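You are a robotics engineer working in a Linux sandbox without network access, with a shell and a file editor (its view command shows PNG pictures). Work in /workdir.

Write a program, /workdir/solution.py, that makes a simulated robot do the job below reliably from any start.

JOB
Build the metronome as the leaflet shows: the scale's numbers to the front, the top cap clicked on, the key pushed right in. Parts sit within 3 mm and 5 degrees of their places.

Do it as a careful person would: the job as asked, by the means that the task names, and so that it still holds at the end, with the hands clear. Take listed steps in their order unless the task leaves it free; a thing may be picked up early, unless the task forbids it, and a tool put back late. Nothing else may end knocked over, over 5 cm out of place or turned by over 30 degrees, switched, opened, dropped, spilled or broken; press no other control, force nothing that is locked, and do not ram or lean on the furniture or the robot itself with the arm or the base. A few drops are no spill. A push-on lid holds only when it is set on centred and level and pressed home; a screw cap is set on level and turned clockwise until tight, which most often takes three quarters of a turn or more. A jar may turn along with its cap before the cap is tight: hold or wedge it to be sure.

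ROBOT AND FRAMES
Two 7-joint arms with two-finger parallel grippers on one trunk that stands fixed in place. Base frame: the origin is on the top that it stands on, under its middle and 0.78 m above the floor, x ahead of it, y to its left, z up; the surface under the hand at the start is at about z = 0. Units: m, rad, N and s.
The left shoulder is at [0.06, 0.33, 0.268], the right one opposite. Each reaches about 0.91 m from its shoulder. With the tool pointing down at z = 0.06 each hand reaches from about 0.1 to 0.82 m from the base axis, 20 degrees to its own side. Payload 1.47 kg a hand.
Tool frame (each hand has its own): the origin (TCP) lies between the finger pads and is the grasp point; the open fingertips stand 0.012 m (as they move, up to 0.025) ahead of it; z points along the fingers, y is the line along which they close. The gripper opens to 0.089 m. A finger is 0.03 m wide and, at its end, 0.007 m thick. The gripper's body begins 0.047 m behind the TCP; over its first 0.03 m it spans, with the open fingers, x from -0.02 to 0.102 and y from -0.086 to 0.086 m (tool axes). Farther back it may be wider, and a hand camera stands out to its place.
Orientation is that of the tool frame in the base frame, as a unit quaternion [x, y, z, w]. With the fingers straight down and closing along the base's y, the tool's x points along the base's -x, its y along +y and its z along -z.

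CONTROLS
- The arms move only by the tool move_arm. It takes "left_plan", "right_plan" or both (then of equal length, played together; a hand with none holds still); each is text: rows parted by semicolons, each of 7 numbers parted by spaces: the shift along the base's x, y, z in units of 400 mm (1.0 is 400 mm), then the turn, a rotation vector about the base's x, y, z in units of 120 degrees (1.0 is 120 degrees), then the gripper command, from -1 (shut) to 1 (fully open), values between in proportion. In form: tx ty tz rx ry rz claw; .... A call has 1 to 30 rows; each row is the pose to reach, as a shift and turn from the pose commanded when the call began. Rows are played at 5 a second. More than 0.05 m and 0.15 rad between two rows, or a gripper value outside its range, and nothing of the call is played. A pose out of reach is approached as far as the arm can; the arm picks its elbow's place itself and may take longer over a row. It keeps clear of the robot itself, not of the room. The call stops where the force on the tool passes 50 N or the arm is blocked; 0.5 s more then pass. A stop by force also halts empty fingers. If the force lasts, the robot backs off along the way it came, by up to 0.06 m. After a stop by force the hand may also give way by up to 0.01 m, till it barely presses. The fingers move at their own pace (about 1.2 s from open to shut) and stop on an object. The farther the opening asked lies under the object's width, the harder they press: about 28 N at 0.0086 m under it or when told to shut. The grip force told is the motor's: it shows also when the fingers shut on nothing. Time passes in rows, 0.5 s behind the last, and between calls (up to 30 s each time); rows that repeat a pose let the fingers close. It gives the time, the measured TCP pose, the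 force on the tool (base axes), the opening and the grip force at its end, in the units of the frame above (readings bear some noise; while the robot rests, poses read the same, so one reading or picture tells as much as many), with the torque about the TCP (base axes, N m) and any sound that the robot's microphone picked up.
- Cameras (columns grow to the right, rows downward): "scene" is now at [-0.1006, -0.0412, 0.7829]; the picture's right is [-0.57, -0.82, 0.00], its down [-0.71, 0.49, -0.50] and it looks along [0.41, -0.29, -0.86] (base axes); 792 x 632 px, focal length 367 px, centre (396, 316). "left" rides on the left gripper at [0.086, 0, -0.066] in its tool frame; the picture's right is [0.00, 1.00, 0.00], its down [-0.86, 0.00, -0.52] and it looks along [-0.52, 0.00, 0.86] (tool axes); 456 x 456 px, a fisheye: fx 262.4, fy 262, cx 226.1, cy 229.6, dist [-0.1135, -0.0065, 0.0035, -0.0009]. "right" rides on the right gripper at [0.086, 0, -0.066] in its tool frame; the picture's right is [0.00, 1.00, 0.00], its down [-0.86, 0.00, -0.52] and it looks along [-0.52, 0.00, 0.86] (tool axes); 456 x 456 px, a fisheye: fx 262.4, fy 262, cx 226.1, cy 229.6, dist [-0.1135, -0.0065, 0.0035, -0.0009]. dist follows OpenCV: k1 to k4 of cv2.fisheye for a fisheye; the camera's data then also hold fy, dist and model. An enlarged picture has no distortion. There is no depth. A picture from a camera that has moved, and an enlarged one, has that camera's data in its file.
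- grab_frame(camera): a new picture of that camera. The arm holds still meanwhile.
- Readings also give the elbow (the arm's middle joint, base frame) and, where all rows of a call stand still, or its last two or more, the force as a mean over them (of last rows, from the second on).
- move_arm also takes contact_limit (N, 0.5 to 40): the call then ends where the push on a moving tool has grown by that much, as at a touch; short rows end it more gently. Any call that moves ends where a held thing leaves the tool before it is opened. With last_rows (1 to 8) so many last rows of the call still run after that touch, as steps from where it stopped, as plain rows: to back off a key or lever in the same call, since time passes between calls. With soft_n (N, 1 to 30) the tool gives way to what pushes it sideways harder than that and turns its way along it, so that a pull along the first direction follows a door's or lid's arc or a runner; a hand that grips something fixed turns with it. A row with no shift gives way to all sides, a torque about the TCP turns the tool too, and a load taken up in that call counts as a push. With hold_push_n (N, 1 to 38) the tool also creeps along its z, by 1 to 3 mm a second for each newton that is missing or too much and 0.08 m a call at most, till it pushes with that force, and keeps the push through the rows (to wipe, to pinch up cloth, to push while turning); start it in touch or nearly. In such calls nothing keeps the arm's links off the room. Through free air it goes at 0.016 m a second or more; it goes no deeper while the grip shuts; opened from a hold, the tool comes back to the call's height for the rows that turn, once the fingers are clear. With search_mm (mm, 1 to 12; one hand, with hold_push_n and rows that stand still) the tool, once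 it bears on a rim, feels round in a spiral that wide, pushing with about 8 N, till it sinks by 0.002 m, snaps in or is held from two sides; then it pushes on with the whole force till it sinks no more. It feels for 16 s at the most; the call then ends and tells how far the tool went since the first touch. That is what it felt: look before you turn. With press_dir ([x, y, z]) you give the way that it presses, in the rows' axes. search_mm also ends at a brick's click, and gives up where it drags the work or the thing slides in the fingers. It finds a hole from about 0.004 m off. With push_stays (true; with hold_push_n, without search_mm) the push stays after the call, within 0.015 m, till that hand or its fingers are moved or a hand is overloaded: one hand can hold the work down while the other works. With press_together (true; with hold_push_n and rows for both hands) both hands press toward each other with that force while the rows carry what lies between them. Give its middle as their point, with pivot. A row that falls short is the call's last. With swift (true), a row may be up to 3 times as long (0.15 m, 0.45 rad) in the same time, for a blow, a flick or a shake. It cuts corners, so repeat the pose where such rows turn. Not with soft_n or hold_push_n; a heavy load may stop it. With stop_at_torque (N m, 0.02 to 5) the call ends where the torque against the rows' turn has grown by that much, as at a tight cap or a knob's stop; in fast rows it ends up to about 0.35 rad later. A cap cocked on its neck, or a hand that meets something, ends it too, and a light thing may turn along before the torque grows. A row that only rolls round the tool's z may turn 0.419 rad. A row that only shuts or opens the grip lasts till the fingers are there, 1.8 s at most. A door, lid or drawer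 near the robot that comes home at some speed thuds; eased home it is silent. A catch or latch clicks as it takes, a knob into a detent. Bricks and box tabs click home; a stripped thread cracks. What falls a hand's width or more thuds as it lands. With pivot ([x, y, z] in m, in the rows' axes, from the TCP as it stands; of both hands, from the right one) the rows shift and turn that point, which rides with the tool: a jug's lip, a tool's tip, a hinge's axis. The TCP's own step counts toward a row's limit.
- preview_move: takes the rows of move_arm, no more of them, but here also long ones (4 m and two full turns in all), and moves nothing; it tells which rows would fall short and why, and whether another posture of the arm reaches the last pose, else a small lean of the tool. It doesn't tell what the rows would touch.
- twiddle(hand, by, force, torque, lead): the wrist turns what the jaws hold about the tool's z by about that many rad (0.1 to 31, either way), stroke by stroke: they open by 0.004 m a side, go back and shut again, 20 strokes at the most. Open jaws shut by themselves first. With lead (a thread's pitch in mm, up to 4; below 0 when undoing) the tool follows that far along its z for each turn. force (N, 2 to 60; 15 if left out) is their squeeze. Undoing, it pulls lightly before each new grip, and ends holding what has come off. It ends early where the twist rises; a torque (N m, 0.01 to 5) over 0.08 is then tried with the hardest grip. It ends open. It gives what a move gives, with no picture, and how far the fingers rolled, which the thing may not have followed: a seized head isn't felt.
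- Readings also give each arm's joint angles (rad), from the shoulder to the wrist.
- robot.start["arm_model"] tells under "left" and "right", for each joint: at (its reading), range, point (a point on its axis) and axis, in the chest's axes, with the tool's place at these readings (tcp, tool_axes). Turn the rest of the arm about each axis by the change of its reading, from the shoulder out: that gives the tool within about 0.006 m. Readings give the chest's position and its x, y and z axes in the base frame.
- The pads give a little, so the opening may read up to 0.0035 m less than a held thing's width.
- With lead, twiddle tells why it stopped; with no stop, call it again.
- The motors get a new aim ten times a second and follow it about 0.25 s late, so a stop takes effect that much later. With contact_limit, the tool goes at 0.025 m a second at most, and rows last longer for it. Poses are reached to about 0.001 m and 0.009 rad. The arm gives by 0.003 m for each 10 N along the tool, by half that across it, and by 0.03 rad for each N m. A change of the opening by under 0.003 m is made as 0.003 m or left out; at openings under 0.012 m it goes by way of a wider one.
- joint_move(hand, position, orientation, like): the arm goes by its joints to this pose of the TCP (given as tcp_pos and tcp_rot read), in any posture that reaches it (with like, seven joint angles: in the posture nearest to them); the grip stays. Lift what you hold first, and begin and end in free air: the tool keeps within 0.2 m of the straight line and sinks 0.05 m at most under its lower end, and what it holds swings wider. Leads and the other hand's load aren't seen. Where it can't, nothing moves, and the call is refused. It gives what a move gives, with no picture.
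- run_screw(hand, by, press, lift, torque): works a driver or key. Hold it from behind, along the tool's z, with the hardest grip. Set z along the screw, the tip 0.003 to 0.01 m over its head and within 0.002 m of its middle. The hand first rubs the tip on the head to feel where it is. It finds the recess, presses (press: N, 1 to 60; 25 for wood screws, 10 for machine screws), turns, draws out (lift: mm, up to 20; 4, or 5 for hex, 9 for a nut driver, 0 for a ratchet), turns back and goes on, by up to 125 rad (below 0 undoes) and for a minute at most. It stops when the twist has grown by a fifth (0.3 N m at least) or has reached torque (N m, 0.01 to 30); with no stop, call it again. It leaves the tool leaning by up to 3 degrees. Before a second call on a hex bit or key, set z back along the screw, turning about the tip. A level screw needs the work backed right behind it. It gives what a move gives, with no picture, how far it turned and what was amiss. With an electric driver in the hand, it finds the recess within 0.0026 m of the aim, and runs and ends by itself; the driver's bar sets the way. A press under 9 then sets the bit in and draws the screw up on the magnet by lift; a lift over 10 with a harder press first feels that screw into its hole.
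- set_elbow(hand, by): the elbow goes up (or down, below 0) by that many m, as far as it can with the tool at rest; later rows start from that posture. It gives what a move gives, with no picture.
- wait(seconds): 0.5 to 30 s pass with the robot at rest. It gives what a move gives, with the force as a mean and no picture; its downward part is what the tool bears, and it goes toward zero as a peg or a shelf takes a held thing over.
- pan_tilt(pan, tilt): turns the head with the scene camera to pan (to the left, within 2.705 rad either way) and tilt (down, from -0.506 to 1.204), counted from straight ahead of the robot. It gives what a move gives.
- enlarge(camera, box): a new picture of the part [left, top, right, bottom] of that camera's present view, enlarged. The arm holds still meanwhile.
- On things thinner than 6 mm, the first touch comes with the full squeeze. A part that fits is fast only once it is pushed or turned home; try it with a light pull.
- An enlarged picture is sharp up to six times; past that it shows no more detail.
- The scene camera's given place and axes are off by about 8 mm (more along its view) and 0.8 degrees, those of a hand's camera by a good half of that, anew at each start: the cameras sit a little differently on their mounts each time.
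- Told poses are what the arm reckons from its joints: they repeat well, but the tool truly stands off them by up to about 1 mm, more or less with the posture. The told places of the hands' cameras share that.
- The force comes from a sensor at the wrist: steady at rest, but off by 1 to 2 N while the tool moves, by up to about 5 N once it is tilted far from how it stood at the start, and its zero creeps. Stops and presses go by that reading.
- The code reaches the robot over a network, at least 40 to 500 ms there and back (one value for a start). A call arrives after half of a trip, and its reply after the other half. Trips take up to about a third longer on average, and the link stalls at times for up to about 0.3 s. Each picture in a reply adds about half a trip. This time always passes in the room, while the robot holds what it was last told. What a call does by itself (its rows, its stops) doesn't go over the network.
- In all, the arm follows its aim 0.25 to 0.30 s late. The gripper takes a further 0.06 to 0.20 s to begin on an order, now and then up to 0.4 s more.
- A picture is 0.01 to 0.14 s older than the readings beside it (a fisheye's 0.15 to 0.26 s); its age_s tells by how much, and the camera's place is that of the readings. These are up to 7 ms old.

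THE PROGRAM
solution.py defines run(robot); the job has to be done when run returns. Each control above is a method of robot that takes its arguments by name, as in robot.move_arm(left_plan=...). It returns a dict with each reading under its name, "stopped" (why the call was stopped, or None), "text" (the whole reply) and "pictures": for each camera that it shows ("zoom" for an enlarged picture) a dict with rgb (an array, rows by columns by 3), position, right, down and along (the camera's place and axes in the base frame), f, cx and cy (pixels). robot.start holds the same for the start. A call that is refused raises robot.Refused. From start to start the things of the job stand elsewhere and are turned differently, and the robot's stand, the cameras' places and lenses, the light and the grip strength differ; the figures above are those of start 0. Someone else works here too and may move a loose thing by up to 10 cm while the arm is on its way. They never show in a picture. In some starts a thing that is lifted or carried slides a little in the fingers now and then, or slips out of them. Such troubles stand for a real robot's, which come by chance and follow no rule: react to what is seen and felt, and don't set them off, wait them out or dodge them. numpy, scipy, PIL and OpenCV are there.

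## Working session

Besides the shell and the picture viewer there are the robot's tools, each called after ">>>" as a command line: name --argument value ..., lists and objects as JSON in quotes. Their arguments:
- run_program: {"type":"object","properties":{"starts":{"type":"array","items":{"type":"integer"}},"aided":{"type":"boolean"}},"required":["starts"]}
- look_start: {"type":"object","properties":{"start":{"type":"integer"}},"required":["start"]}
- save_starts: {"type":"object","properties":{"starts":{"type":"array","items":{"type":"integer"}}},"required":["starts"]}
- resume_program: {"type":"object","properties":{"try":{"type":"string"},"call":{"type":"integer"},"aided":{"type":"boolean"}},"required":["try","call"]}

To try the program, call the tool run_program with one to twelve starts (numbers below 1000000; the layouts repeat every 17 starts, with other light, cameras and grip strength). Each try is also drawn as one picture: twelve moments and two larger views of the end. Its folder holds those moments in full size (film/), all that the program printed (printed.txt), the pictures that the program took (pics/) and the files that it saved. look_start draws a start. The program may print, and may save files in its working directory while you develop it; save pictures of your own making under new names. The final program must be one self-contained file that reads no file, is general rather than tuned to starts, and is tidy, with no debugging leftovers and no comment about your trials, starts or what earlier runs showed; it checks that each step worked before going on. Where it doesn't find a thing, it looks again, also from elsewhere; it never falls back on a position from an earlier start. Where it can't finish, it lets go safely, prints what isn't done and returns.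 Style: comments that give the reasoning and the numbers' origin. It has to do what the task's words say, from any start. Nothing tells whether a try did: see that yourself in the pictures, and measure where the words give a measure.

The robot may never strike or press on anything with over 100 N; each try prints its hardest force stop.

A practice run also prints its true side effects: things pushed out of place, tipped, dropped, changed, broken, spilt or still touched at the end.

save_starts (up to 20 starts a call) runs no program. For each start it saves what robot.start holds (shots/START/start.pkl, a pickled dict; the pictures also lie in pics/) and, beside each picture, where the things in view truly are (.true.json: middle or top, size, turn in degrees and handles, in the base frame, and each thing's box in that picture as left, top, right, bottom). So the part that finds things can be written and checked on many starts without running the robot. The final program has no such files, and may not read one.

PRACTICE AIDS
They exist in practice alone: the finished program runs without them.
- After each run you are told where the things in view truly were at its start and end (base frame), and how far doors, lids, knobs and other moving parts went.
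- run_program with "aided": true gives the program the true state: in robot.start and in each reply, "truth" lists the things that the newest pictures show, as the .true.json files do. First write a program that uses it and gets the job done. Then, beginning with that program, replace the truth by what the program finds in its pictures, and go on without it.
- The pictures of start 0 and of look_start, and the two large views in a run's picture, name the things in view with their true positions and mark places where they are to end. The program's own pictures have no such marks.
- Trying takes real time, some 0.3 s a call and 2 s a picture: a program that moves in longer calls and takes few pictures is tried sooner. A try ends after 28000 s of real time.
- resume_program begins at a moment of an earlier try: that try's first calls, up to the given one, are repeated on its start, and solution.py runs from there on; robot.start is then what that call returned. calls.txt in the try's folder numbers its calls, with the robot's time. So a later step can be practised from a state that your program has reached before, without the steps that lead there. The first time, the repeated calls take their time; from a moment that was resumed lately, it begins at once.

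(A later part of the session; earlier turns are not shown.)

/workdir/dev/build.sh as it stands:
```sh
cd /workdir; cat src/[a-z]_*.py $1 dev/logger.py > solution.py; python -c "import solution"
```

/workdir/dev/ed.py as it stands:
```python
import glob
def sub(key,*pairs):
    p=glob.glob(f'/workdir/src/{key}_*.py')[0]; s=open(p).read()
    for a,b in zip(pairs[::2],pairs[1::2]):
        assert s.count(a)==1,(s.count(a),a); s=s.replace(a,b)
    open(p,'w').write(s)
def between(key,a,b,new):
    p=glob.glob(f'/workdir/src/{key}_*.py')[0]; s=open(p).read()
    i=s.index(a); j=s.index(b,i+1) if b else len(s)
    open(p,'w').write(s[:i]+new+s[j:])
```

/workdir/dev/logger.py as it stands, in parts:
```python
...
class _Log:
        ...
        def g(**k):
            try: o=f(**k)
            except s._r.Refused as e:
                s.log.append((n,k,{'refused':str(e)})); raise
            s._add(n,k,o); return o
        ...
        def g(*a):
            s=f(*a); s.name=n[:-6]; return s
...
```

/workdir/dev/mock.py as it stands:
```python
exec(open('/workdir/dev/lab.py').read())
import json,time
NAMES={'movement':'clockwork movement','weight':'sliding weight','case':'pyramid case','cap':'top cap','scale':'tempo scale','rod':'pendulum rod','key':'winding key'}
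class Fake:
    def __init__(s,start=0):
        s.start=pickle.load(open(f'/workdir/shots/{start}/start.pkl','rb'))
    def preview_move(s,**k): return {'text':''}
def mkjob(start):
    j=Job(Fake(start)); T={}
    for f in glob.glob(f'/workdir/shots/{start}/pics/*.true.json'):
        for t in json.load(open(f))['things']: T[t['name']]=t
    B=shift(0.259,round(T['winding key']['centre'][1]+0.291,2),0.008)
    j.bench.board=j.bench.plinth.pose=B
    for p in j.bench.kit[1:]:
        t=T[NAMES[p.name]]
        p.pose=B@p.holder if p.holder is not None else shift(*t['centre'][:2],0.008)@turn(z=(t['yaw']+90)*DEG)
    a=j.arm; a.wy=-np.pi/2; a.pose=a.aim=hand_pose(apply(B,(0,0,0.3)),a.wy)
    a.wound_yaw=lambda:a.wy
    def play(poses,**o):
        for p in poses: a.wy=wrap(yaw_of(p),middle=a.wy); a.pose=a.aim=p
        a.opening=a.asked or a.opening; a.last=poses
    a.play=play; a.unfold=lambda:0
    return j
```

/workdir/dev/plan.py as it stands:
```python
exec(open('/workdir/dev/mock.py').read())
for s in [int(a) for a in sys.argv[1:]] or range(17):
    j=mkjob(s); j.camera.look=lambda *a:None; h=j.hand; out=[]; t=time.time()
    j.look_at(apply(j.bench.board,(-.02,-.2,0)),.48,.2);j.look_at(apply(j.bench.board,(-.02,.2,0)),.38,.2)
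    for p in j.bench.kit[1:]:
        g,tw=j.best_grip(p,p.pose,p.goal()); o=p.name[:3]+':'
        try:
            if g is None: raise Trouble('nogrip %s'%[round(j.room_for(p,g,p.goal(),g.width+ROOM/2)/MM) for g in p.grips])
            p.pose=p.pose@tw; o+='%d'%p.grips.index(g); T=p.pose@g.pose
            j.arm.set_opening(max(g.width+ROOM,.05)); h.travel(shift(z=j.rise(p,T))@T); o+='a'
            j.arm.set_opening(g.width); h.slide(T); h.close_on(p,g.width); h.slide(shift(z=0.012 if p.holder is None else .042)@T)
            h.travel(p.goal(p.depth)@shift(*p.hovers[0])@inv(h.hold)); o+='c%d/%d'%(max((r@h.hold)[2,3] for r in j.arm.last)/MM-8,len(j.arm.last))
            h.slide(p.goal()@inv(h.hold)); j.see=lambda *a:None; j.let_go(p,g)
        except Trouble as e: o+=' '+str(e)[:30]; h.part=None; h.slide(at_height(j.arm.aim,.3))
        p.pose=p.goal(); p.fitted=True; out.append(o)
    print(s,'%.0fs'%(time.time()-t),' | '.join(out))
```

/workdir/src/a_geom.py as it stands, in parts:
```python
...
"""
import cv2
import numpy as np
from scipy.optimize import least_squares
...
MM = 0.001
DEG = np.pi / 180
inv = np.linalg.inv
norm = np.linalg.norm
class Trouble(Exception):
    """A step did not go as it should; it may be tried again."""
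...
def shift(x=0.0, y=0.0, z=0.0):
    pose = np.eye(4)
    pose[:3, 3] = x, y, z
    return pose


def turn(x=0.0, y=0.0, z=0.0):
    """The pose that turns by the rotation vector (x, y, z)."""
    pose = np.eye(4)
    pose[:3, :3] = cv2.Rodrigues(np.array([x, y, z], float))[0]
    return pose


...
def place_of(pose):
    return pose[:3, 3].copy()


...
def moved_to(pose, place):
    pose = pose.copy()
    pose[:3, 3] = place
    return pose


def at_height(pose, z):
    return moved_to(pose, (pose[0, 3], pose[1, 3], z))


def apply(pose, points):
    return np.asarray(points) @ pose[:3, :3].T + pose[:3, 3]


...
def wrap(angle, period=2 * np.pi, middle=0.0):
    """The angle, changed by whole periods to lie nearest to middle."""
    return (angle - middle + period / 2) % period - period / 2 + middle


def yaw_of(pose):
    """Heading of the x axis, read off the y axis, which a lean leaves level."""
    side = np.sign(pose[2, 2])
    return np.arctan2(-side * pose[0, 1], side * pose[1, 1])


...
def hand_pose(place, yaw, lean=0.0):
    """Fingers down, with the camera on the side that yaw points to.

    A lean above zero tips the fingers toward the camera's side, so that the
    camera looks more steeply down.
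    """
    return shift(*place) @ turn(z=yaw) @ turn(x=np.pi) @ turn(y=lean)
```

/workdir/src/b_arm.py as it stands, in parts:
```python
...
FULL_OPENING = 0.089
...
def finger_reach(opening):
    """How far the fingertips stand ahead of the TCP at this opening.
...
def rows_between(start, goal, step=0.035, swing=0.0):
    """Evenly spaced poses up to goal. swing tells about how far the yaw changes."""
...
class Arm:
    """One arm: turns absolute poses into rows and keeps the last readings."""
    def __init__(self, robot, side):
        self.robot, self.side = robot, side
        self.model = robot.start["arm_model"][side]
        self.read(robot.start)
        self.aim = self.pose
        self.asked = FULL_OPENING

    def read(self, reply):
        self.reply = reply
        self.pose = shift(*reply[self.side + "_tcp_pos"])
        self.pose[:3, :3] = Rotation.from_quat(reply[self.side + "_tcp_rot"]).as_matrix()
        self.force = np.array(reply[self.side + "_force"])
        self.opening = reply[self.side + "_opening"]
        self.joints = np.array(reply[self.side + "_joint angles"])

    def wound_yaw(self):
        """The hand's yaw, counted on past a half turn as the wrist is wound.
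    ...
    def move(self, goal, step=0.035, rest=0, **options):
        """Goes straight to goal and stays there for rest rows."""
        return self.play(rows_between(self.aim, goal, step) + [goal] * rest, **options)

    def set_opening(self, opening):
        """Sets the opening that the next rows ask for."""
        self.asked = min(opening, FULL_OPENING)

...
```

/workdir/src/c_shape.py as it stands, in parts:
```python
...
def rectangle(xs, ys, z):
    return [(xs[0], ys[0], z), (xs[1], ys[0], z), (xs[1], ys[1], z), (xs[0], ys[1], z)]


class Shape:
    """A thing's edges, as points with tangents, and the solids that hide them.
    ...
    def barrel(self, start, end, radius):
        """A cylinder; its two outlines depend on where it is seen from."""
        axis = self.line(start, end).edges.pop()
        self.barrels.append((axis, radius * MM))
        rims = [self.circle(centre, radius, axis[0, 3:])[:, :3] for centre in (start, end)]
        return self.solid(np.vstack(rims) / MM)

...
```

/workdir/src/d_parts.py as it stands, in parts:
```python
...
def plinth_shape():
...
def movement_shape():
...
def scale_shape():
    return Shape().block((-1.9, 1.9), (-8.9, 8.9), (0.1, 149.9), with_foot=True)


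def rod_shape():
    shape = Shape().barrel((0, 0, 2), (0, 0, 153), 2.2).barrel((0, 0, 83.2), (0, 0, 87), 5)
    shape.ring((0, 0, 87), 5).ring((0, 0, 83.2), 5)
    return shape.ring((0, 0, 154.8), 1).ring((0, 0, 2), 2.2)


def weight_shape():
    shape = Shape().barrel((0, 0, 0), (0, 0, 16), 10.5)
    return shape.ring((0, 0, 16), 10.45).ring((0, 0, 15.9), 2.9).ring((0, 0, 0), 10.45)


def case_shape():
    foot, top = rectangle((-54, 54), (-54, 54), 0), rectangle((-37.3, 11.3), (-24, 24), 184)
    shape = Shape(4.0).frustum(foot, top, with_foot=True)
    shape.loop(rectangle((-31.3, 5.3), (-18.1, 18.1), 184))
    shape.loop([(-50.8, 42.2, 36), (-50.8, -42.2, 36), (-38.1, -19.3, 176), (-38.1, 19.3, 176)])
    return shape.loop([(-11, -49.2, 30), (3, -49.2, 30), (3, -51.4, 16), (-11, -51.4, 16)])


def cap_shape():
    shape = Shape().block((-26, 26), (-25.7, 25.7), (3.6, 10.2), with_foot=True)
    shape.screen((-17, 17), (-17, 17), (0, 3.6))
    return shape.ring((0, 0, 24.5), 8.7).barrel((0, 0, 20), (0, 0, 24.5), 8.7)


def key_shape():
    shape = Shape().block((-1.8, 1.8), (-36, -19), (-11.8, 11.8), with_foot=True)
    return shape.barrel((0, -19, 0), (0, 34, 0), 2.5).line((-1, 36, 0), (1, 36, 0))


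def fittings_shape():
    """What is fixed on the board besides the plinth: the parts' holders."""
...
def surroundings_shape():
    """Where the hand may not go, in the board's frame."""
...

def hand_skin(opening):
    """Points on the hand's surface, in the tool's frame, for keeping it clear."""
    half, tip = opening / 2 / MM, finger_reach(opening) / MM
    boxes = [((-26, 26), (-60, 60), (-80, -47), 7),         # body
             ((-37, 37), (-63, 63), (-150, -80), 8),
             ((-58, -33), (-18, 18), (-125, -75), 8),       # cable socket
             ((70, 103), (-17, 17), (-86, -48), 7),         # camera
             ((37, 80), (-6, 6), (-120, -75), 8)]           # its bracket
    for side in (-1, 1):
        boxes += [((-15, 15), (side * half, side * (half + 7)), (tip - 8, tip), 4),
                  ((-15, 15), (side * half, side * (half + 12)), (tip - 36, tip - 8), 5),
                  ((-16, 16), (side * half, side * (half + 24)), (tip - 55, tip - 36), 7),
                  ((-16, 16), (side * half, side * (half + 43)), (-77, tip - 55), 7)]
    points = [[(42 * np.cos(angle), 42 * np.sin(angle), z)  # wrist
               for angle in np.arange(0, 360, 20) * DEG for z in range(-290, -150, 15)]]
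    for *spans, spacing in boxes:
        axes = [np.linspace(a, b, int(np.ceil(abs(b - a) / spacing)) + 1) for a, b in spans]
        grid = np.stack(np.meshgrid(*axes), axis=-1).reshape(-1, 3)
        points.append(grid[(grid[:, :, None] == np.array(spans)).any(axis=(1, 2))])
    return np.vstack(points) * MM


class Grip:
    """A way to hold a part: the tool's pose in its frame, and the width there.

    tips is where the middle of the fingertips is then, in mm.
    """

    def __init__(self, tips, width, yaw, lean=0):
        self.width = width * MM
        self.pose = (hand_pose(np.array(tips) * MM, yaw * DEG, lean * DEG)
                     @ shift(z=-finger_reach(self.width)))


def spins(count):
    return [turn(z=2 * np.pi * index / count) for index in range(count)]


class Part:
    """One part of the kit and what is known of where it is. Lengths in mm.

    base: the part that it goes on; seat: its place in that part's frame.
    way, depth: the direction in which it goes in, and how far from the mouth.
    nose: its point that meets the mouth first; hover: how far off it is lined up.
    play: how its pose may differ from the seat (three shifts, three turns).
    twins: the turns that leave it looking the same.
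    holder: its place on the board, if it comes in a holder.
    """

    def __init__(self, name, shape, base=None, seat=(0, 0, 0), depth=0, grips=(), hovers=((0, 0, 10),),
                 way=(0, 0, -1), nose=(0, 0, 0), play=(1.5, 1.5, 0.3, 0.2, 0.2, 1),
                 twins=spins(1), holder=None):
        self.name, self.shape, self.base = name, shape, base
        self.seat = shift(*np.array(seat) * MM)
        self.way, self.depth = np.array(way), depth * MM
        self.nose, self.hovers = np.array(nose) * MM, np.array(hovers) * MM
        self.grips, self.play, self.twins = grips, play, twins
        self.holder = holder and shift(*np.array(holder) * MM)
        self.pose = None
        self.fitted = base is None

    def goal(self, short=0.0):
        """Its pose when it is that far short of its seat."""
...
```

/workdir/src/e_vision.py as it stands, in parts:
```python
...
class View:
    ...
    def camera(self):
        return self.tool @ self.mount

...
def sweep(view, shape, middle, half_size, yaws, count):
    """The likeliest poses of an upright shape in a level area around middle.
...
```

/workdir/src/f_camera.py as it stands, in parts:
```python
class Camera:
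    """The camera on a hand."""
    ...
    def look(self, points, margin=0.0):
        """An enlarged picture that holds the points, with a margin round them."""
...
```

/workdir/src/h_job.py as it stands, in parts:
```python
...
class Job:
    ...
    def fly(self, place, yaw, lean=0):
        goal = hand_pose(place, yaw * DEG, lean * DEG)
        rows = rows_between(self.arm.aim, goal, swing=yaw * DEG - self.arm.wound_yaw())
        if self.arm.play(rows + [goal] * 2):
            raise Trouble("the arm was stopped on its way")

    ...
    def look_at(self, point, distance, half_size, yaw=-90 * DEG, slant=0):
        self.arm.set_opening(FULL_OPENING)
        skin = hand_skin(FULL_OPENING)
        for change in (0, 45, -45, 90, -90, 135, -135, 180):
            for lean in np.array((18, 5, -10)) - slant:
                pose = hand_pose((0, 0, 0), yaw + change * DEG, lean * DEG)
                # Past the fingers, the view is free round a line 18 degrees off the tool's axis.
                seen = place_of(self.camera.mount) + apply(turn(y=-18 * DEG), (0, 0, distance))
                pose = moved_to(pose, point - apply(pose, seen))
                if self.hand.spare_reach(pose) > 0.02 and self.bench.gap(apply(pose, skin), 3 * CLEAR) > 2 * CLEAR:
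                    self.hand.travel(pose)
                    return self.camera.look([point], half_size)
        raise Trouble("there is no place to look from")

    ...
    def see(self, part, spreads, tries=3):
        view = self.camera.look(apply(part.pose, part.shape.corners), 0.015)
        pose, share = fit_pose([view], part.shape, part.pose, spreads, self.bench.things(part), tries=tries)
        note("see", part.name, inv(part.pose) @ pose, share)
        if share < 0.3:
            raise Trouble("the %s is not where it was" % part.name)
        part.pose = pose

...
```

```bash
cd /workdir && cp -r src src_016 && python - <<'E'
import sys; sys.path.insert(0,'dev')
from ed import *
sub('a','import cv2\n','from functools import lru_cache\n\nimport cv2\n')
sub('b','''        self.model = robot.start["arm_model"][side]
''','''        self.model = robot.start["arm_model"][side]
        self.heard = ""
''','''        self.reply = reply
''','''        self.reply = reply
        self.heard += reply.get("heard") or ""
''')
sub('d','def hand_skin(opening):','@lru_cache(maxsize=64)\ndef hand_skin(opening):')
between('d','class Grip:',None,'''class Grip:
    """A way to hold a part: the tool's pose in its frame, and the width there.

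    tips is where the middle of the fingertips is then, in mm.
    """

    def __init__(self, tips, width, yaw, lean):
        self.width = width * MM
        # Open, the fingers leave 4 mm a side, and room for a thin part to lean.
        self.opening = max(width + 8, 20) * MM
        self.pose = (hand_pose(np.array(tips) * MM, yaw * DEG, lean * DEG)
                     @ shift(z=-finger_reach(self.width)))


def grips_at(tips, width, yaws, leans=(0,)):
    return [Grip(tips, width, yaw, lean) for lean in leans for yaw in yaws]


def spins(count):
    return [turn(z=2 * np.pi * index / count) for index in range(count)]


class Part:
    """One part of the kit and what is known of where it is. Lengths in mm.

    base: the part that it goes on; seat: its place in that part's frame.
    way, depth: the direction in which it goes in, and how far from the mouth.
    nose: its point that meets the mouth first; hovers: how far off it is lined up.
    grips: the ways to hold it, the surest first.
    play: how its pose may differ from the seat (three shifts, three turns).
    twins: the turns that leave it looking the same.
    holder: its place on the board, if it comes in a holder.
    sides: the two yaws from which it is checked.
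    """

    def __init__(self, name, shape, base=None, seat=(0, 0, 0), depth=0, grips=(),
                 hovers=((0, 0, 10),), way=(0, 0, -1), nose=(0, 0, 0),
                 play=(1.5, 1.5, 0.3, 0.2, 0.2, 1), twins=1, holder=None, sides=(120, -120)):
        self.name, self.shape, self.base = name, shape, base
        self.seat = shift(*np.array(seat) * MM)
        self.way, self.depth = np.array(way), depth * MM
        self.nose, self.hovers = np.array(nose) * MM, np.array(hovers) * MM
        self.grips, self.play, self.twins, self.sides = grips, play, spins(twins), sides
        self.holder = holder and shift(*np.array(holder) * MM)
        self.middle = (shape.corners.min(axis=0) + shape.corners.max(axis=0)) / 2
        self.size = np.ptp(shape.corners, axis=0).max()
        self.pose = None
        self.fitted = base is None

    def goal(self, short=0.0):
        """Its pose when it is that far short of its seat."""
        return self.base.pose @ self.seat @ shift(*-short * self.way)

    def corners(self):
        return apply(self.pose, self.shape.corners)

    def left_to_go(self):
        return (self.nose - apply(inv(self.goal()) @ self.pose, self.nose)) @ self.way


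def make_kit():
    """The parts in the leaflet's order."""
    plinth = Part("plinth", plinth_shape())
    movement = Part(
        "movement", movement_shape(), plinth, seat=(-2, 0, 16), depth=14, nose=(16, 0, 0),
        grips=grips_at((-2, 0, 9), 48, (0, 180), (-6, 6, -15, 15))
        + grips_at((-9, 0, 20), 30, (-90, 90), (0, -12, 12))
        + grips_at((-2, 0, 30), 26, (0, 180)))
    scale = Part(
        "scale", scale_shape(), movement, seat=(-2, 0, 28), depth=12, holder=(47, 134, 0),
        play=(1.5, 1.5, 0.3, 2, 2, 2),
        grips=grips_at((0, 0, 112), 4, (-90, 90)) + grips_at((9, 0, 125), 18, (0,)))
    rod = Part(
        "rod", rod_shape(), movement, seat=(-18, 0, 14), depth=26, holder=(41, 204, 0),
        play=(1.5, 1.5, 0.3, 2, 2, 0), twins=24, hovers=[(0, 22, 10)],
        grips=grips_at((-7, 0, 114), 4.5, (0,)))
    weight = Part(
        "weight", weight_shape(), rod, seat=(0, 0, 87), depth=68, twins=24,
        hovers=[(0, 80, 25), (0, 0, 25)],
        grips=grips_at((-7, 0, 8), 21, (0,), (0, 8, 16))
        + grips_at((0, 0, 10.5), 21, (0,)) + grips_at((0, 0, 8), 21, (0,), (-10, -20)))
    case = Part(
        "case", case_shape(), plinth, seat=(0, 0, 16), depth=178, play=(2, 2, 0.3, 0.2, 0.2, 2),
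        grips=grips_at((-7, 0, 163), 55, (0, 180), (0, -10, 10)))
    cap = Part(
        "cap", cap_shape(), case, seat=(-13, 0, 181), depth=3, twins=2, hovers=[(0, 0, 25)],
        grips=grips_at((0, 0, 13), 18, range(-180, 180, 15)))
    key = Part(
        "key", key_shape(), movement, seat=(-2, -44, 22.5), depth=16, holder=(-48, -291, 14),
        way=(0, 1, 0), nose=(0, 36, 0), hovers=[(0, -40, 0)], play=(1.5, 3, 0.5, 1, 5, 2),
        sides=(-140, -60), grips=grips_at((0, -25, 1), 4, (90,), (45,)))
    return [plinth, movement, scale, rod, weight, case, cap, key]


BOARD_TOP = 8 * MM
''')
E
cat > src/g_bench.py <<'E'


# --------------------------------------------------------------------- bench

CLEAR = 10 * MM         # kept from all things on the way: rows cut corners by a few mm
TIGHT = 2 * MM          # the least room that the hand is lowered into: twice its error


class Bench:
    """What stands where: for keeping the hand clear and telling what hides what."""

    def __init__(self, robot):
        self.shoulder = np.add(robot.start["chest position"],
                               robot.start["arm_model"]["right"]["point"][0])
        # The arm keeps its hand 80 mm from the axis of the column that it stands on.
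        self.column = Shape().barrel((0, 0, -270), (0, 0, 50), 80)
        self.kit = make_kit()
        self.fittings, self.surroundings = fittings_shape(), surroundings_shape()
        self.board = None

    def __getitem__(self, name):
        return next(part for part in self.kit if part.name == name)

    def things(self, *without):
        return [(self.fittings, self.board)] + [(part.shape, part.pose) for part in self.kit
                                                if part.pose is not None and part not in without]

    def gap(self, points, enough, *without):
        """How far the points are from the nearest thing, up to enough."""
        for shape, pose in [(self.surroundings, self.board), (self.column, shift(*self.shoulder)),
                            *self.things(*without)]:
            enough = shape.gap(apply(inv(pose), points), enough)
        return enough

    def rest_yaw(self, tool):
        """The yaw at which the wrist is unwound there: the camera faces away from the shoulder."""
        outward = place_of(tool) - self.shoulder
        return 0.8 * np.arctan2(outward[1], outward[0])

    def winding(self, tool):
        return wrap(yaw_of(tool) - self.rest_yaw(tool))

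    def spare_reach(self, tool):
        """By how much the arm could fold further at this pose.

        The wrist joint lies 0.247 m behind the TCP and 0.076 m aside, toward the
        shoulder. The elbow's stop keeps it 0.134 m from there.
        """
        shoulder = apply(inv(tool), self.shoulder)
        return np.hypot(norm(shoulder[:2]) - 0.076, shoulder[2] + 0.247) - 0.134

    def room_for(self, part, grip, pose):
        """The open hand's clearance at the part, were it there, and on its way up."""
        tool, gap = pose @ grip.pose, CLEAR
        skin = apply(tool, hand_skin(grip.opening))
        if (self.spare_reach(tool) < 8 * MM or abs(self.winding(tool)) > 160 * DEG
                or skin[:, 2].min() < BOARD_TOP + TIGHT):
            return 0.0
        for rise in (0, 0.015, 0.03, 0.05):
            if gap > TIGHT:
                gap = self.gap(skin + (0, 0, rise), gap, part)
        return gap

    def best_grip(self, part, start, goal):
        """The grip that suits both poses best and the twin of start that it takes, or None."""
        choices = []
        for rank, grip in enumerate(part.grips):
            there = self.room_for(part, grip, goal)
            for twin in part.twins if there > TIGHT else ():
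                here = self.room_for(part, grip, start @ twin)
                winding = abs(self.winding(start @ twin @ grip.pose)) + abs(self.winding(goal @ grip.pose))
                # Room counts most, then a sure grip, then an unwound wrist.
                worth = (min(here, 7 * MM) + min(there, 4 * MM)) / MM - 3 * rank / len(part.grips) - winding / 2
                if here > TIGHT:
                    choices.append((worth, grip, start @ twin))
        return max(choices, key=lambda choice: choice[0])[1:] if choices else None

    def free_places(self, part):
        """Poses on the mat where the part could stand well apart, the nearest first."""
        places = [self.board @ shift(x, y) for x in (-0.04, -0.01, 0.02) for y in np.arange(-0.3, 0.31, 0.04)]
        for place in sorted(places, key=lambda place: norm(place_of(place) - place_of(part.pose))):
            for spin in spins(12)[:max(12 // len(part.twins), 1)]:
                if self.gap(apply(place @ spin, part.shape.points()), 2 * CLEAR, part) > 1.5 * CLEAR:
                    yield place @ spin

    def plan(self, part):
        """The part's next move: to its seat (None), or to a place where it can be taken for that."""
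        choice = self.best_grip(part, part.pose, part.goal())
        if choice:
            return *choice, None
        for place in self.free_places(part):
            choice = self.best_grip(part, place, part.goal()) and self.best_grip(part, part.pose, place)
            if choice:
                return *choice, place
        raise Trouble("the hand can't get at the %s" % part.name)


class Hand:
    """The working hand: goes round things, and keeps track of what it holds."""

    def __init__(self, robot, bench):
        self.arm, self.bench = Arm(robot, "right"), bench
        self.part = None        # the part in the fingers
        self.width = None       # the opening on it
        self.taken = None       # its pose in the tool's frame as it was taken
        self.hold = None        # and as it was last seen

    def route(self, goal):
        """Rows that lead round or over things to goal, no higher than they must."""
        bench, start = self.bench, self.arm.aim
        swing = bench.rest_yaw(goal) + bench.winding(goal) - self.arm.wound_yaw()
        if self.part:
            skin = np.vstack([hand_skin(self.width), apply(self.hold, self.part.shape.points())])
        else:
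            skin = np.vstack([hand_skin(self.arm.opening), hand_skin(self.arm.asked)])

        def gap(pose):
            points = apply(pose, skin)
            return bench.gap(points, min(CLEAR, points[:, 2].min() - BOARD_TOP), self.part)

        ends, known = [(end[:2, 3], gap(end)) for end in (start, goal)], {}

        def clear(pose):
            """Close to an end of the way, it may be as tight as it is there."""
            least = min(there + norm(pose[:2, 3] - place) / 4 for place, there in ends)
            return bench.spare_reach(pose) > 2 * MM and gap(pose) > min(least, CLEAR) - 1.5 * MM

        def passable(first, last, by):
            key = (first.tobytes(), last.tobytes())
            if key not in known:
                poses = rows_between(first, last, 0.012, by)
                known[key] = all(map(clear, poses[::-5] + poses))
            return known[key]

        def legs(stop, out, back):
            first, last = at_height(start, out), at_height(goal, back)
            if stop is None:
                return [(start, first, 0), (first, last, swing), (last, goal, 0)]
            corners = [start, first] + [moved_to(end, (*stop, height)) for end, height in (
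                (start, out), (start, max(out, back)), (goal, max(out, back)), (goal, back))]
            corners += [last, goal]
            return list(zip(corners, corners[1:], (0, 0, 0, swing, 0, 0, 0)))

        def cost(way):
            """Height counts double: a part that slips should not fall far."""
            return len(way) * 0.01 + sum(norm((a - b)[:3, 3] * (1, 1, 2)) for a, b, _ in way)

        # The wrist turns on the way or, where there is no room for that, at a stop.
        stops = [None, start[:2, 3], goal[:2, 3]] + [
            apply(bench.board, (-0.03, y, 0))[:2] for y in np.arange(-0.3, 0.31, 0.1)]
        heights = [end[2, 3] + rise for end in (start, goal)
                   for rise in (0, 0.015, 0.03, 0.06, 0.1, 0.15, 0.22, 0.3)]
        for way in sorted((legs(stop, out, back) for stop in stops
                           for out in heights for back in heights), key=cost):
            if all(passable(*leg) for leg in way[-1:] + way):
                return [pose for first, last, by in way if by or not np.allclose(first, last)
                        for pose in rows_between(first, last, 0.025, by) + [last]]
        raise Trouble("there is no clear way for the hand")

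    def play(self, poses, **options):
        """Plays rows; returns whether they all ran. Raises if the part is lost."""
        stopped = self.arm.play(poses, **options)
        note("stop", stopped) if stopped else None
        if self.part:
            self.part.pose = self.arm.pose @ self.hold
            if "left the tool" in (stopped or "") or self.arm.opening < self.width / 2:
                name, self.part = self.part.name, None
                raise Trouble("the %s slipped out of the fingers" % name)
        return not stopped

    def travel(self, goal):
        if not self.play(self.route(goal) + [goal]):
            raise Trouble("the arm was stopped on its way")

    def slide(self, goal, step=0.012, rest=0, **options):
        """Goes straight to goal; returns whether it got there."""
        return self.play(rows_between(self.arm.aim, goal, step) + [goal] * rest, **options)

    def slide_by(self, way, step=0.012, rest=0, **options):
        return self.slide(shift(*way) @ self.arm.aim, step, rest, **options)

    def close_on(self, part, width):
        self.arm.grip(0.0)
        note("opening", self.arm.opening / MM, "force", self.arm.force)
        # The pads give by up to 3.5 mm.
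        if not max(width - 4 * MM, width / 3) < self.arm.opening < width + 3 * MM:
            raise Trouble("the fingers shut to %.1f mm on the %s" % (self.arm.opening / MM, part.name))
        self.part, self.width = part, self.arm.opening
        self.taken = self.hold = inv(self.arm.pose) @ part.pose

    def open(self, opening):
        self.part = None
        self.arm.grip(opening)


class Backstop:
    """The left hand, which keeps the loose plinth from sliding away from the key."""

    def __init__(self, robot):
        self.arm, self.trail, self.touch = Arm(robot, "left"), [], None

    def park(self):
        """Out of the right arm's way, passing in front of the lamp."""
        for place in ((0.24, self.arm.aim[1, 3], 0.46), (0.28, 0.5, 0.46)):
            self.arm.move(moved_to(self.arm.aim, place))

    def set_against(self, plinth):
        # Rolled by 35 degrees, the hand clears the case, and the shut fingers meet
        # the plinth's side with an edge half way up it.
        near = (plinth @ shift(0, 0.078, 0.008) @ turn(x=-35 * DEG) @ hand_pose((0, 0, 0), np.pi)
                @ shift(z=-finger_reach(0)))
        self.arm.set_opening(0)
        for pose in (moved_to(self.arm.aim, (0.24, 0.1, 0.3)), shift(-0.05, 0.03, 0.1) @ near, near):
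            self.trail.append(self.arm.aim)
            if self.arm.move(pose, 0.025, rest=2):
                raise Trouble("the left arm was stopped on its way")
        self.trail.append(near)
        self.way = -plinth[:3, 1]
        if not self.arm.move(shift(*0.02 * self.way) @ near, 0.7 * MM, contact_limit=2.5):
            raise Trouble("the left hand found no plinth")
        self.touch = place_of(self.arm.pose)
        note("backstop", inv(near) @ self.arm.pose, self.arm.force)

    def hold_ground(self):
        """Makes up for what the arm has given under the push."""
        given = (self.touch - place_of(self.arm.pose)) @ self.way
        if abs(given) > 0.3 * MM:
            self.arm.move(shift(*given * self.way) @ self.arm.aim)

    def withdraw(self):
        self.touch = None
        while self.trail:
            self.arm.move(self.trail.pop(), 0.025, rest=1)
E
cat > src/h_eyes.py <<'E'


# ---------------------------------------------------------------------- eyes

SEEN = 0.5              # true fits find over half of their edges, chance ones fewer
GLIMPSED = 0.3          # enough where a part is known to be, though partly hidden
STANDING = (4, 4, 0.5, 0.3, 0.3, 5)     # spreads for a part that stands on the mat
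IN_HAND = (2, 1, 2, 0.7, 3, 1)          # and for one in the fingers, in the tool's axes


def best(results):
    return max(results, key=lambda result: result[1], default=(None, 0.0))


class Eyes:
    """Takes the camera round, and keeps the parts' poses on the bench up to date."""

    def __init__(self, robot, bench, hand):
        self.bench, self.hand, self.arm = bench, hand, hand.arm
        self.camera = Camera(robot, self.arm)

    def fly(self, place, yaw, lean=0):
        """A move high over the bench, for as long as nothing is known of it."""
        goal = hand_pose(place, yaw * DEG, lean * DEG)
        rows = rows_between(self.arm.aim, goal, swing=yaw * DEG - self.arm.wound_yaw())
        if self.arm.play(rows + [goal] * 2):
            raise Trouble("the arm was stopped on its way")

    def calibrate(self):
        plinth = self.bench["plinth"]

        def sight(view, middle, half_size, yaws):
            return best(fit_pose([view], plinth.shape, pose, (5, 5, 5, 0.5, 0.5, 2))
                        for pose in sweep(view, plinth.shape, middle, half_size, yaws, 3))

        self.fly((0.2, -0.65, 0.33), -130)
        self.fly((0.29, -0.33, 0.33), -90, 20)
        view = self.camera.look([(0.1, -0.58, 0), (0.45, -0.08, 0)])
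        first, share = sight(view, np.array([0.28, -0.33, BOARD_TOP]), (0.12, 0.2), np.arange(-20, 21, 4) * DEG)
        sightings, shares = [(view, first)], [share]
        for yaw, lean in ((110, 20), (90, -10), (30, 0), (-60, -10), (-150, 0)):
            place = (*first[:2, 3], 0.25) - 0.1 * hand_pose((0, 0, 0), yaw * DEG, lean * DEG)[:3, 2] * (1, 1, 0)
            self.fly(place, yaw, lean)
            view = self.camera.look(apply(first, plinth.shape.corners), 0.03)
            pose, share = sight(view, place_of(first), (0.03, 0.03), [yaw_of(first)])
            sightings.append((view, pose))
            shares.append(share)
        board, miss = self.camera.calibrate(sightings, np.array(rectangle((-60, 60), (-60, 60), 14)) * MM)
        note("board", board, "miss", miss, np.array(shares) * 100)
        self.bench.board = plinth.pose = board

    def look_at(self, point, distance, half_size, yaw=-90, slant=0):
        """Takes the empty hand to where it sees the point, from about that side."""
        self.arm.set_opening(FULL_OPENING)
        skin = hand_skin(FULL_OPENING)
        for change in (0, 20, -20, 45, -45, 90, -90, 135, -135, 180):
            for lean in (18 - slant, 18 - slant / 2, 5, -10):
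                pose = hand_pose((0, 0, 0), (yaw + change) * DEG, lean * DEG)
                # Past the fingers, the view is free round a line 18 degrees off the tool's axis.
                seen = place_of(self.camera.mount) + apply(turn(y=-18 * DEG), (0, 0, distance))
                pose = moved_to(pose, point - apply(pose, seen))
                if (self.bench.spare_reach(pose) > 0.02 and abs(self.bench.winding(pose)) < 150 * DEG
                        and self.bench.gap(apply(pose, skin), 3 * CLEAR) > 2 * CLEAR):
                    self.hand.travel(pose)
                    return self.camera.look([point], half_size)
        raise Trouble("there is no place to look from")

    def search(self, view, part, middle, half_size):
        """The part's likeliest pose on the mat round middle, and its share of edges found."""
        yaws = np.arange(0, 360 / len(part.twins), 8) * DEG
        poses = sweep(view, part.shape, np.r_[middle[:2], BOARD_TOP], half_size, yaws, 8)
        # What seems to stand within another thing is a part of that.
        return best(fit_pose([view], part.shape, pose, STANDING) for pose in poses
                    if self.bench.gap(apply(pose, part.shape.points()), CLEAR, part) > -3 * MM)

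    def find(self, parts):
        """Looks over the board, from one place after another, till the parts are found."""
        for part in parts:
            part.pose = None
        for y, distance, yaw in ((-0.2, 0.48, -90), (0.2, 0.38, -90), (0.12, 0.3, 90), (0.28, 0.3, 90),
                                 (0, 0.45, 0), (-0.15, 0.42, 90), (-0.3, 0.42, 0)):
            lost = [part for part in parts if part.pose is None]
            if not lost:
                return
            middle = apply(self.bench.board, (-0.02, y, 0))
            view = self.look_at(middle, distance, 0.45 * distance, yaw)
            for part in sorted(lost, key=lambda part: -part.size):
                pose, share = self.search(view, part, middle, (0.14, 0.4 * distance))
                note("find", part.name, pose is not None and inv(self.bench.board) @ pose, share)
                if share > SEEN:
                    part.pose = pose
        for part in parts:
            if part.pose is None:
                raise Trouble("the %s is not to be seen" % part.name)

    def survey(self):
        for part in self.bench.kit:
            if part.holder is not None:
                part.pose = self.bench.board @ part.holder
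        self.find([part for part in self.bench.kit if part.pose is None])

    def see(self, part):
        """Measures a part from where the hand is."""
        view = self.camera.look(part.corners(), 0.015)
        pose, share = fit_pose([view], part.shape, part.pose, STANDING if part.holder is None else part.play,
                               self.bench.things(part), tries=3)
        note("see", part.name, inv(part.pose) @ pose, share)
        if share < 0.4:
            raise Trouble("the %s is not where it was" % part.name)
        part.pose = pose

    def see_held(self, views):
        """Measures how the part lies in the fingers: it may have slid."""
        hand, part, tool = self.hand, self.hand.part, views[0].tool
        pose, share = fit_pose(views, part.shape, tool @ hand.taken, IN_HAND, self.bench.things(part),
                               tool @ shift(z=0.012), tries=3)
        note("held", part.name, inv(tool @ hand.taken) @ pose, share)
        part.pose, hand.hold = pose, inv(tool) @ pose

    def line_up(self, part):
        """Holds the part off its seat and measures both in the same pictures."""
        hand, views = self.hand, []
        seen = self.bench["plinth"] if part.name == "key" else part.base
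        for hover in part.hovers:
            hand.travel(part.goal(part.depth) @ shift(*hover) @ inv(hand.hold))
            mouth = apply(part.goal(part.depth), part.nose)
            views += [self.camera.look([*part.corners(), *seen.corners()], 0.008),
                      self.camera.look([mouth, apply(part.pose, part.nose)], 0.03)]
        self.see_held(views[-2:])
        pose, share = fit_pose(views, seen.shape, seen.pose, np.divide(seen.play, 2), self.bench.things(seen), tries=2)
        note("base", seen.name, inv(seen.pose) @ pose, share)
        if part.name != "case":
            part.base.pose = pose @ inv(seen.pose) @ part.base.pose
            seen.pose = pose

    def inspect(self, part, others):
        """Measures a part on its seat, and others near it, from two sides."""
        part.pose = part.goal()
        size = max(thing.size for thing in (part, *others))
        views = [self.look_at(apply(part.pose, part.middle), 0.17 + size / 2, 0.02 + 0.6 * size, yaw, 40)
                 for yaw in sorted(part.sides, key=lambda yaw: abs(yaw * DEG - self.arm.wound_yaw()))]
        for thing in (*others, part):
            spreads = np.add(thing.play, (0, 0, 2, 1, 1, 0)) if thing is part else thing.play
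            pose, share = fit_pose(views, thing.shape, thing.pose, spreads, self.bench.things(thing), tries=4)
            note("check", thing.name, inv(self.bench.board) @ pose, share)
            if share > GLIMPSED:
                thing.pose = pose
        return share
E
cat > src/j_job.py <<'E'


# ----------------------------------------------------------------------- job

GIVE = 0.4 * MM         # of the arm and the pads together, for each newton of push


class Job:
    def __init__(self, robot):
        self.bench = Bench(robot)
        self.hand = Hand(robot, self.bench)
        self.arm = self.hand.arm
        self.backstop = Backstop(robot)
        self.eyes = Eyes(robot, self.bench, self.hand)

    def rise(self, parts, tool):
        """How far the hand must rise to have its fingers clear over the parts."""
        top = max(part.corners()[:, 2].max() for part in parts)
        return top + 1.5 * CLEAR - apply(tool, hand_skin(0.018))[:, 2].min()

    def grasp(self, part, grip):
        hand, tool = self.hand, part.pose @ grip.pose
        self.arm.set_opening(max(grip.opening, 0.05))
        hand.travel(shift(z=self.rise([part], tool)) @ tool)
        self.eyes.see(part)
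        tool = part.pose @ grip.pose
        self.arm.set_opening(grip.opening)
        hand.slide(at_height(tool, self.arm.aim[2, 3]), rest=2)
        if not hand.slide(tool, 0.005, rest=1, contact_limit=5):
            raise Trouble("the fingers met something over the %s" % part.name)
        self.eyes.see(part)
        hand.close_on(part, grip.width)

    def lift(self, part):
        self.hand.slide_by(part.pose[:3, 2] * (0.012 if part.holder is None else 0.042), 0.006, rest=2)
        self.eyes.see_held([self.eyes.camera.look(part.corners(), 0.012)])

    def set_down(self, part, place):
        hand = self.hand
        hand.travel(shift(z=0.015) @ place @ inv(hand.hold))
        self.eyes.see_held([self.eyes.camera.look(part.corners(), 0.012)])
        hand.slide(shift(z=0.008) @ place @ inv(hand.hold), rest=1)
        hand.slide_by((0, 0, -0.015), 0.002, contact_limit=3)

    def insert(self, part):
        """Leads the held part into its seat till it bears. Returns the force read in free air."""
        hand = self.hand
        for attempt in range(4):
            self.eyes.line_up(part)
            way = part.goal()[:3, :3] @ part.way
            off = part.goal(part.left_to_go()) @ inv(hand.hold)
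            hand.slide(off, 0.006, rest=1)
            free = self.arm.force
            hand.slide(part.goal(-6 * MM) @ inv(hand.hold), 0.002 if part.depth < 0.1 else 0.004, contact_limit=3.5)
            left = part.left_to_go()
            note("left", left / MM, "force", self.arm.force - free, "at", inv(part.goal()) @ part.pose)
            entered = max(min(part.depth - 5 * MM, 11 * MM), 5 * MM)
            if left > entered and part.name != "weight":
                hand.play([self.arm.aim] * 3, hold_push_n=5, search_mm=3, press_dir=way.tolist())
                self.arm.aim = shift(*way * GIVE * ((free - self.arm.force) @ way)) @ self.arm.pose
                note("search", "force", self.arm.force - free, "at", inv(part.goal()) @ part.pose)
                if part.left_to_go() < left - 1.5 * MM:
                    hand.slide_by(way * (part.left_to_go() + 6 * MM), 0.002, contact_limit=3.5)
                    note("left", part.left_to_go() / MM, "force", self.arm.force - free)
            if part.left_to_go() < entered:
                return free
            hand.slide_by(-way * 0.005)
            hand.slide(off, 0.006)
        raise Trouble("the %s does not go in" % part.name)

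    def press(self, part, free):
        way = part.goal()[:3, :3] @ part.way

        def push_on(by):
            self.hand.slide_by(way * by)
            if self.backstop.touch is not None:
                self.backstop.hold_ground()
            push = (free - self.arm.force) @ way
            profile.append("%.1f:%.0f%s" % (part.left_to_go() / MM, push, self.arm.reply.get("heard", "")))
            return push

        profile = []
        for _ in range(25):
            push = push_on(1.5 * MM)
            if part.name == "cap":
                enough = 18 if "snap" in self.arm.heard else 37
            elif part.name == "key":
                enough = 20 if part.left_to_go() < 1.5 * MM else 37
            else:
                enough = 6
            if push > enough or part.left_to_go() < -8 * MM:
                break
        for _ in range(10):
            if push < 3:
                break
            push = push_on(-GIVE * min(push - 1, 10))
        note("press", *profile, "force", self.arm.force - free)

    def let_go(self, part, grip, over):
        self.hand.open(grip.opening)
        self.hand.slide_by((0, 0, self.rise(over, self.arm.aim)), rest=1)

    def fit_part(self, part):
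        bench, hand = self.bench, self.hand
        while True:
            grip, part.pose, place = bench.plan(part)
            note("==", part.name, part.grips.index(grip), place is not None and inv(bench.board) @ place)
            self.grasp(part, grip)
            self.lift(part)
            if place is None:
                break
            self.set_down(part, place)
            self.let_go(part, grip, [part])
        if part.name == "key":
            self.backstop.set_against(bench["plinth"].pose)
        self.arm.heard = ""
        self.press(part, self.insert(part))
        if part.name == "rod":
            pivot = part.pose @ shift(z=part.depth / 2)
            hand.slide(pivot @ turn(y=-2 * DEG) @ inv(pivot) @ self.arm.aim, MM, rest=1)
        self.let_go(part, grip, [part] + [other for other in bench.kit if other.fitted])
        self.backstop.withdraw()
        names = {"rod": ["movement", "scale"], "weight": ["movement", "scale", "rod"], "key": ["plinth"]}
        self.eyes.inspect(part, [bench[name] for name in names.get(part.name, [part.base.name])])
        note("off", part.name, inv(part.goal()) @ part.pose)
        part.fitted = True

    def build(self):
        self.backstop.park()
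        self.eyes.calibrate()
        self.eyes.survey()
        for part in self.bench.kit[1:]:
            for attempt in range(3):
                try:
                    self.fit_part(part)
                    break
                except Trouble as trouble:
                    note("TROUBLE", trouble)
                    print(trouble)
                    if self.hand.part:
                        return
                    self.backstop.withdraw()
                    self.hand.open(max(self.arm.opening + 0.008, 0.02))
                    self.hand.slide_by((0, 0, 0.05))
                    self.eyes.find([part])
            else:
                return


def run(robot):
    Job(robot).build()
E
rm src/h_job.py; sh dev/build.sh
python - <<'E'
s=open('dev/mock.py').read().replace('j.bench.plinth.pose','j.bench["plinth"].pose'); open('dev/mock.py','w').write(s)
open('dev/plan.py','w').write('''exec(open('/workdir/dev/mock.py').read())
note=lambda *a:None
for s in [int(a) for a in sys.argv[1:]] or range(17):
    j=mkjob(s); e=j.eyes; e.camera.look=lambda *a:None; e.see=e.see_held=lambda *a:None; h=j.hand; out=[]; t=time.time()
    e.look_at(apply(j.bench.board,(-.02,-.2,0)),.48,.2);e.look_at(apply(j.bench.board,(-.02,.2,0)),.38,.2)
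    for p in j.bench.kit[1:]:
        o=p.name[:3]+':'
        try:
            while True:
                g,p.pose,place=j.bench.plan(p); o+='%d(%d)'%(p.grips.index(g),j.bench.room_for(p,g,p.pose)/MM)
                def grip(op): j.arm.asked=op; j.arm.opening=op or g.width
                j.arm.grip=grip; j.grasp(p,g); o+='a'; j.lift(p)
                if place is None: break
                j.set_down(p,place); h.slide(place@inv(h.hold)); j.let_go(p,g,[p]); o+='R'
            for hv in p.hovers:
                h.travel(p.goal(p.depth)@shift(*hv)@inv(h.hold)); o+='c%d/%d'%(max((r@h.hold)[2,3] for r in j.arm.last)/MM-8,len(j.arm.last))
            h.slide(p.goal()@inv(h.hold)); j.let_go(p,g,[p]+[q for q in j.bench.kit if q.fitted])
            fit_pose=lambda v,s,p,*a,**k:(p,1); e.inspect(p,[p.base])
        except Trouble as x: o+=' !!'+str(x)[:30]; h.part=None; h.slide(at_height(j.arm.aim,.3))
        p.pose=p.goal(); p.fitted=True; out.append(o)
    print(s,'%.0fs'%(time.time()-t),' | '.join(out),flush=True)
''')
E
(OMP_NUM_THREADS=1 timeout 550 python dev/plan.py 0 1 2 3 4 5 6 7 8 & OMP_NUM_THREADS=1 timeout 550 python dev/plan.py 9 10 11 12 13 14 15 16; wait)
```

```text
0 16s mov:0(10)ac70/40 | sca:0(10)ac72/10 | rod:0(10)ac66/10 | wei:0(10)ac210/11c210/6 | cas:0(10)ac204/20 | cap:6(8)ac232/23 | key:0(9)ac53/10 !!there is no place to look from
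9 20s mov: !!the hand can't get at the move | sca:0(10)ac72/10 | rod:0(10)ac66/10 | wei:0(10)ac210/14c210/6 | cas:0(10)ac203/18 | cap:8(10)ac232/23 | key:0(9)ac53/10 !!there is no place to look from
1 18s mov:0(10)ac70/26 | sca:0(10)ac72/10 | rod:0(10)ac66/10 | wei:0(10)ac210/11c210/6 | cas:1(10)aR0(10)ac203/19 | cap:8(10)ac232/23 | key:0(9)ac53/10 !!there is no place to look from
10 17s mov:3(10)aR0(6)ac112/18 | sca:0(10)ac72/10 | rod:0(10)ac66/10 | wei:0(10)ac210/14c210/6 | cas:0(10)ac203/34 | cap:7(10)ac232/22 | key:0(9)ac53/10 !!there is no place to look from
11 13s mov:11(10)ac41/12 | sca:0(10)ac72/10 | rod:0(10)ac66/10 | wei:1(10)ac210/12c209/6 | cas:0(10)ac204/22 | cap:9(9)ac232/23 | key:0(9)ac53/10 !!there is no place to look from
12 16s mov:9(10)aR0(8)ac112/20 | sca:0(10)ac72/10 | rod:0(10)ac66/10 | wei:0(10)ac210/14c210/6 | cas:0(10)ac203/18 | cap:8(3)ac232/25 | key:0(9)ac53/10 !!there is no place to look from
13 17s mov:0(10)ac70/51 | sca:0(10)ac72/10 | rod:0(10)ac66/10 | wei:0(9)ac209/10c209/6 | cas:0(10)ac203/18 | cap:8(10)ac232/23 | key:0(9)ac53/10 !!there is no place to look from
14 21s mov:8(6)aR0(6)ac112/18 | sca:0(10)ac72/10 | rod:0(10)ac66/10 | wei:0(10)ac210/11c210/6 | cas:1(10)aR0(10)ac203/17 | cap:8(10)ac232/23 | key:0(9)ac53/10 !!there is no place to look from
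15 21s mov:9(10)aR0(6)ac70/34 | sca:0(10)ac72/10 | rod:0(10)ac66/10 | wei:0(10)ac209/11c209/6 | cas:1(10)aR0(10)ac203/17 | cap:8(10)ac232/23 | key:0(9)ac53/10 !!there is no place to look from
16 19s mov: !!the hand can't get at the move | sca:0(10)ac72/10 | rod:0(10)ac66/10 | wei:0(3)ac210/14c210/6 | cas:0(10)ac204/23 | cap:8(10)ac232/23 | key:0(9)ac53/10 !!there is no place to look from
2 130s mov:0(10)ac70/45 | sca:0(10)ac72/10 | rod:0(10)ac66/10 | wei:4(10)aR0(10)ac210/11c210/6 | cas:0(10)ac204/19 | cap: !!the hand can't get at the cap | key:0(9)ac53/10 !!there is no place to look from
3 18s mov:13(10)ac99/38 | sca:0(10)ac72/10 | rod:0(10)ac66/10 | wei:1(10)ac209/15c209/6 | cas:0(10)ac203/17 | cap:8(10)ac232/23 | key:0(9)ac53/10 !!there is no place to look from
4 14s mov:1(10)aR0(10)ac70/26 | sca:0(10)ac72/10 | rod:0(10)ac66/10 | wei:0(10)ac210/12c210/6 | cas:0(10)ac203/18 | cap:8(10)ac232/23 | key:0(9)ac53/10 !!there is no place to look from
5 15s mov:13(10)ac100/34 | sca:0(10)ac72/10 | rod:0(10)ac66/10 | wei:5(10)aR1(10)ac210/21c210/6 | cas:0(10)ac204/25 | cap:2(8)ac232/23 | key:0(9)ac53/10 !!there is no place to look from
6 15s mov:8(5)aR0(6)ac112/18 | sca:0(10)ac72/10 | rod:0(10)ac66/10 | wei:0(10)ac210/17c210/6 | cas:0(10)ac203/18 | cap:8(10)ac232/24 | key:0(9)ac53/10 !!there is no place to look from
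7 25s mov:3(10)aR0(6)ac112/18 | sca:0(10)ac72/10 | rod:0(10)ac66/10 | wei: !!the hand can't get at the weig | cas:0(10)ac204/35 | cap:8(10)ac232/23 | key:0(9)ac53/10 !!there is no place to look from
8 15s mov:1(10)aR0(10)ac70/31 | sca:0(10)ac72/10 | rod:0(10)ac66/10 | wei:0(10)ac209/14c209/6 | cas:0(10)ac204/17 | cap:7(9)ac232/23 | key:0(9)ac53/10 !!there is no place to look from
```

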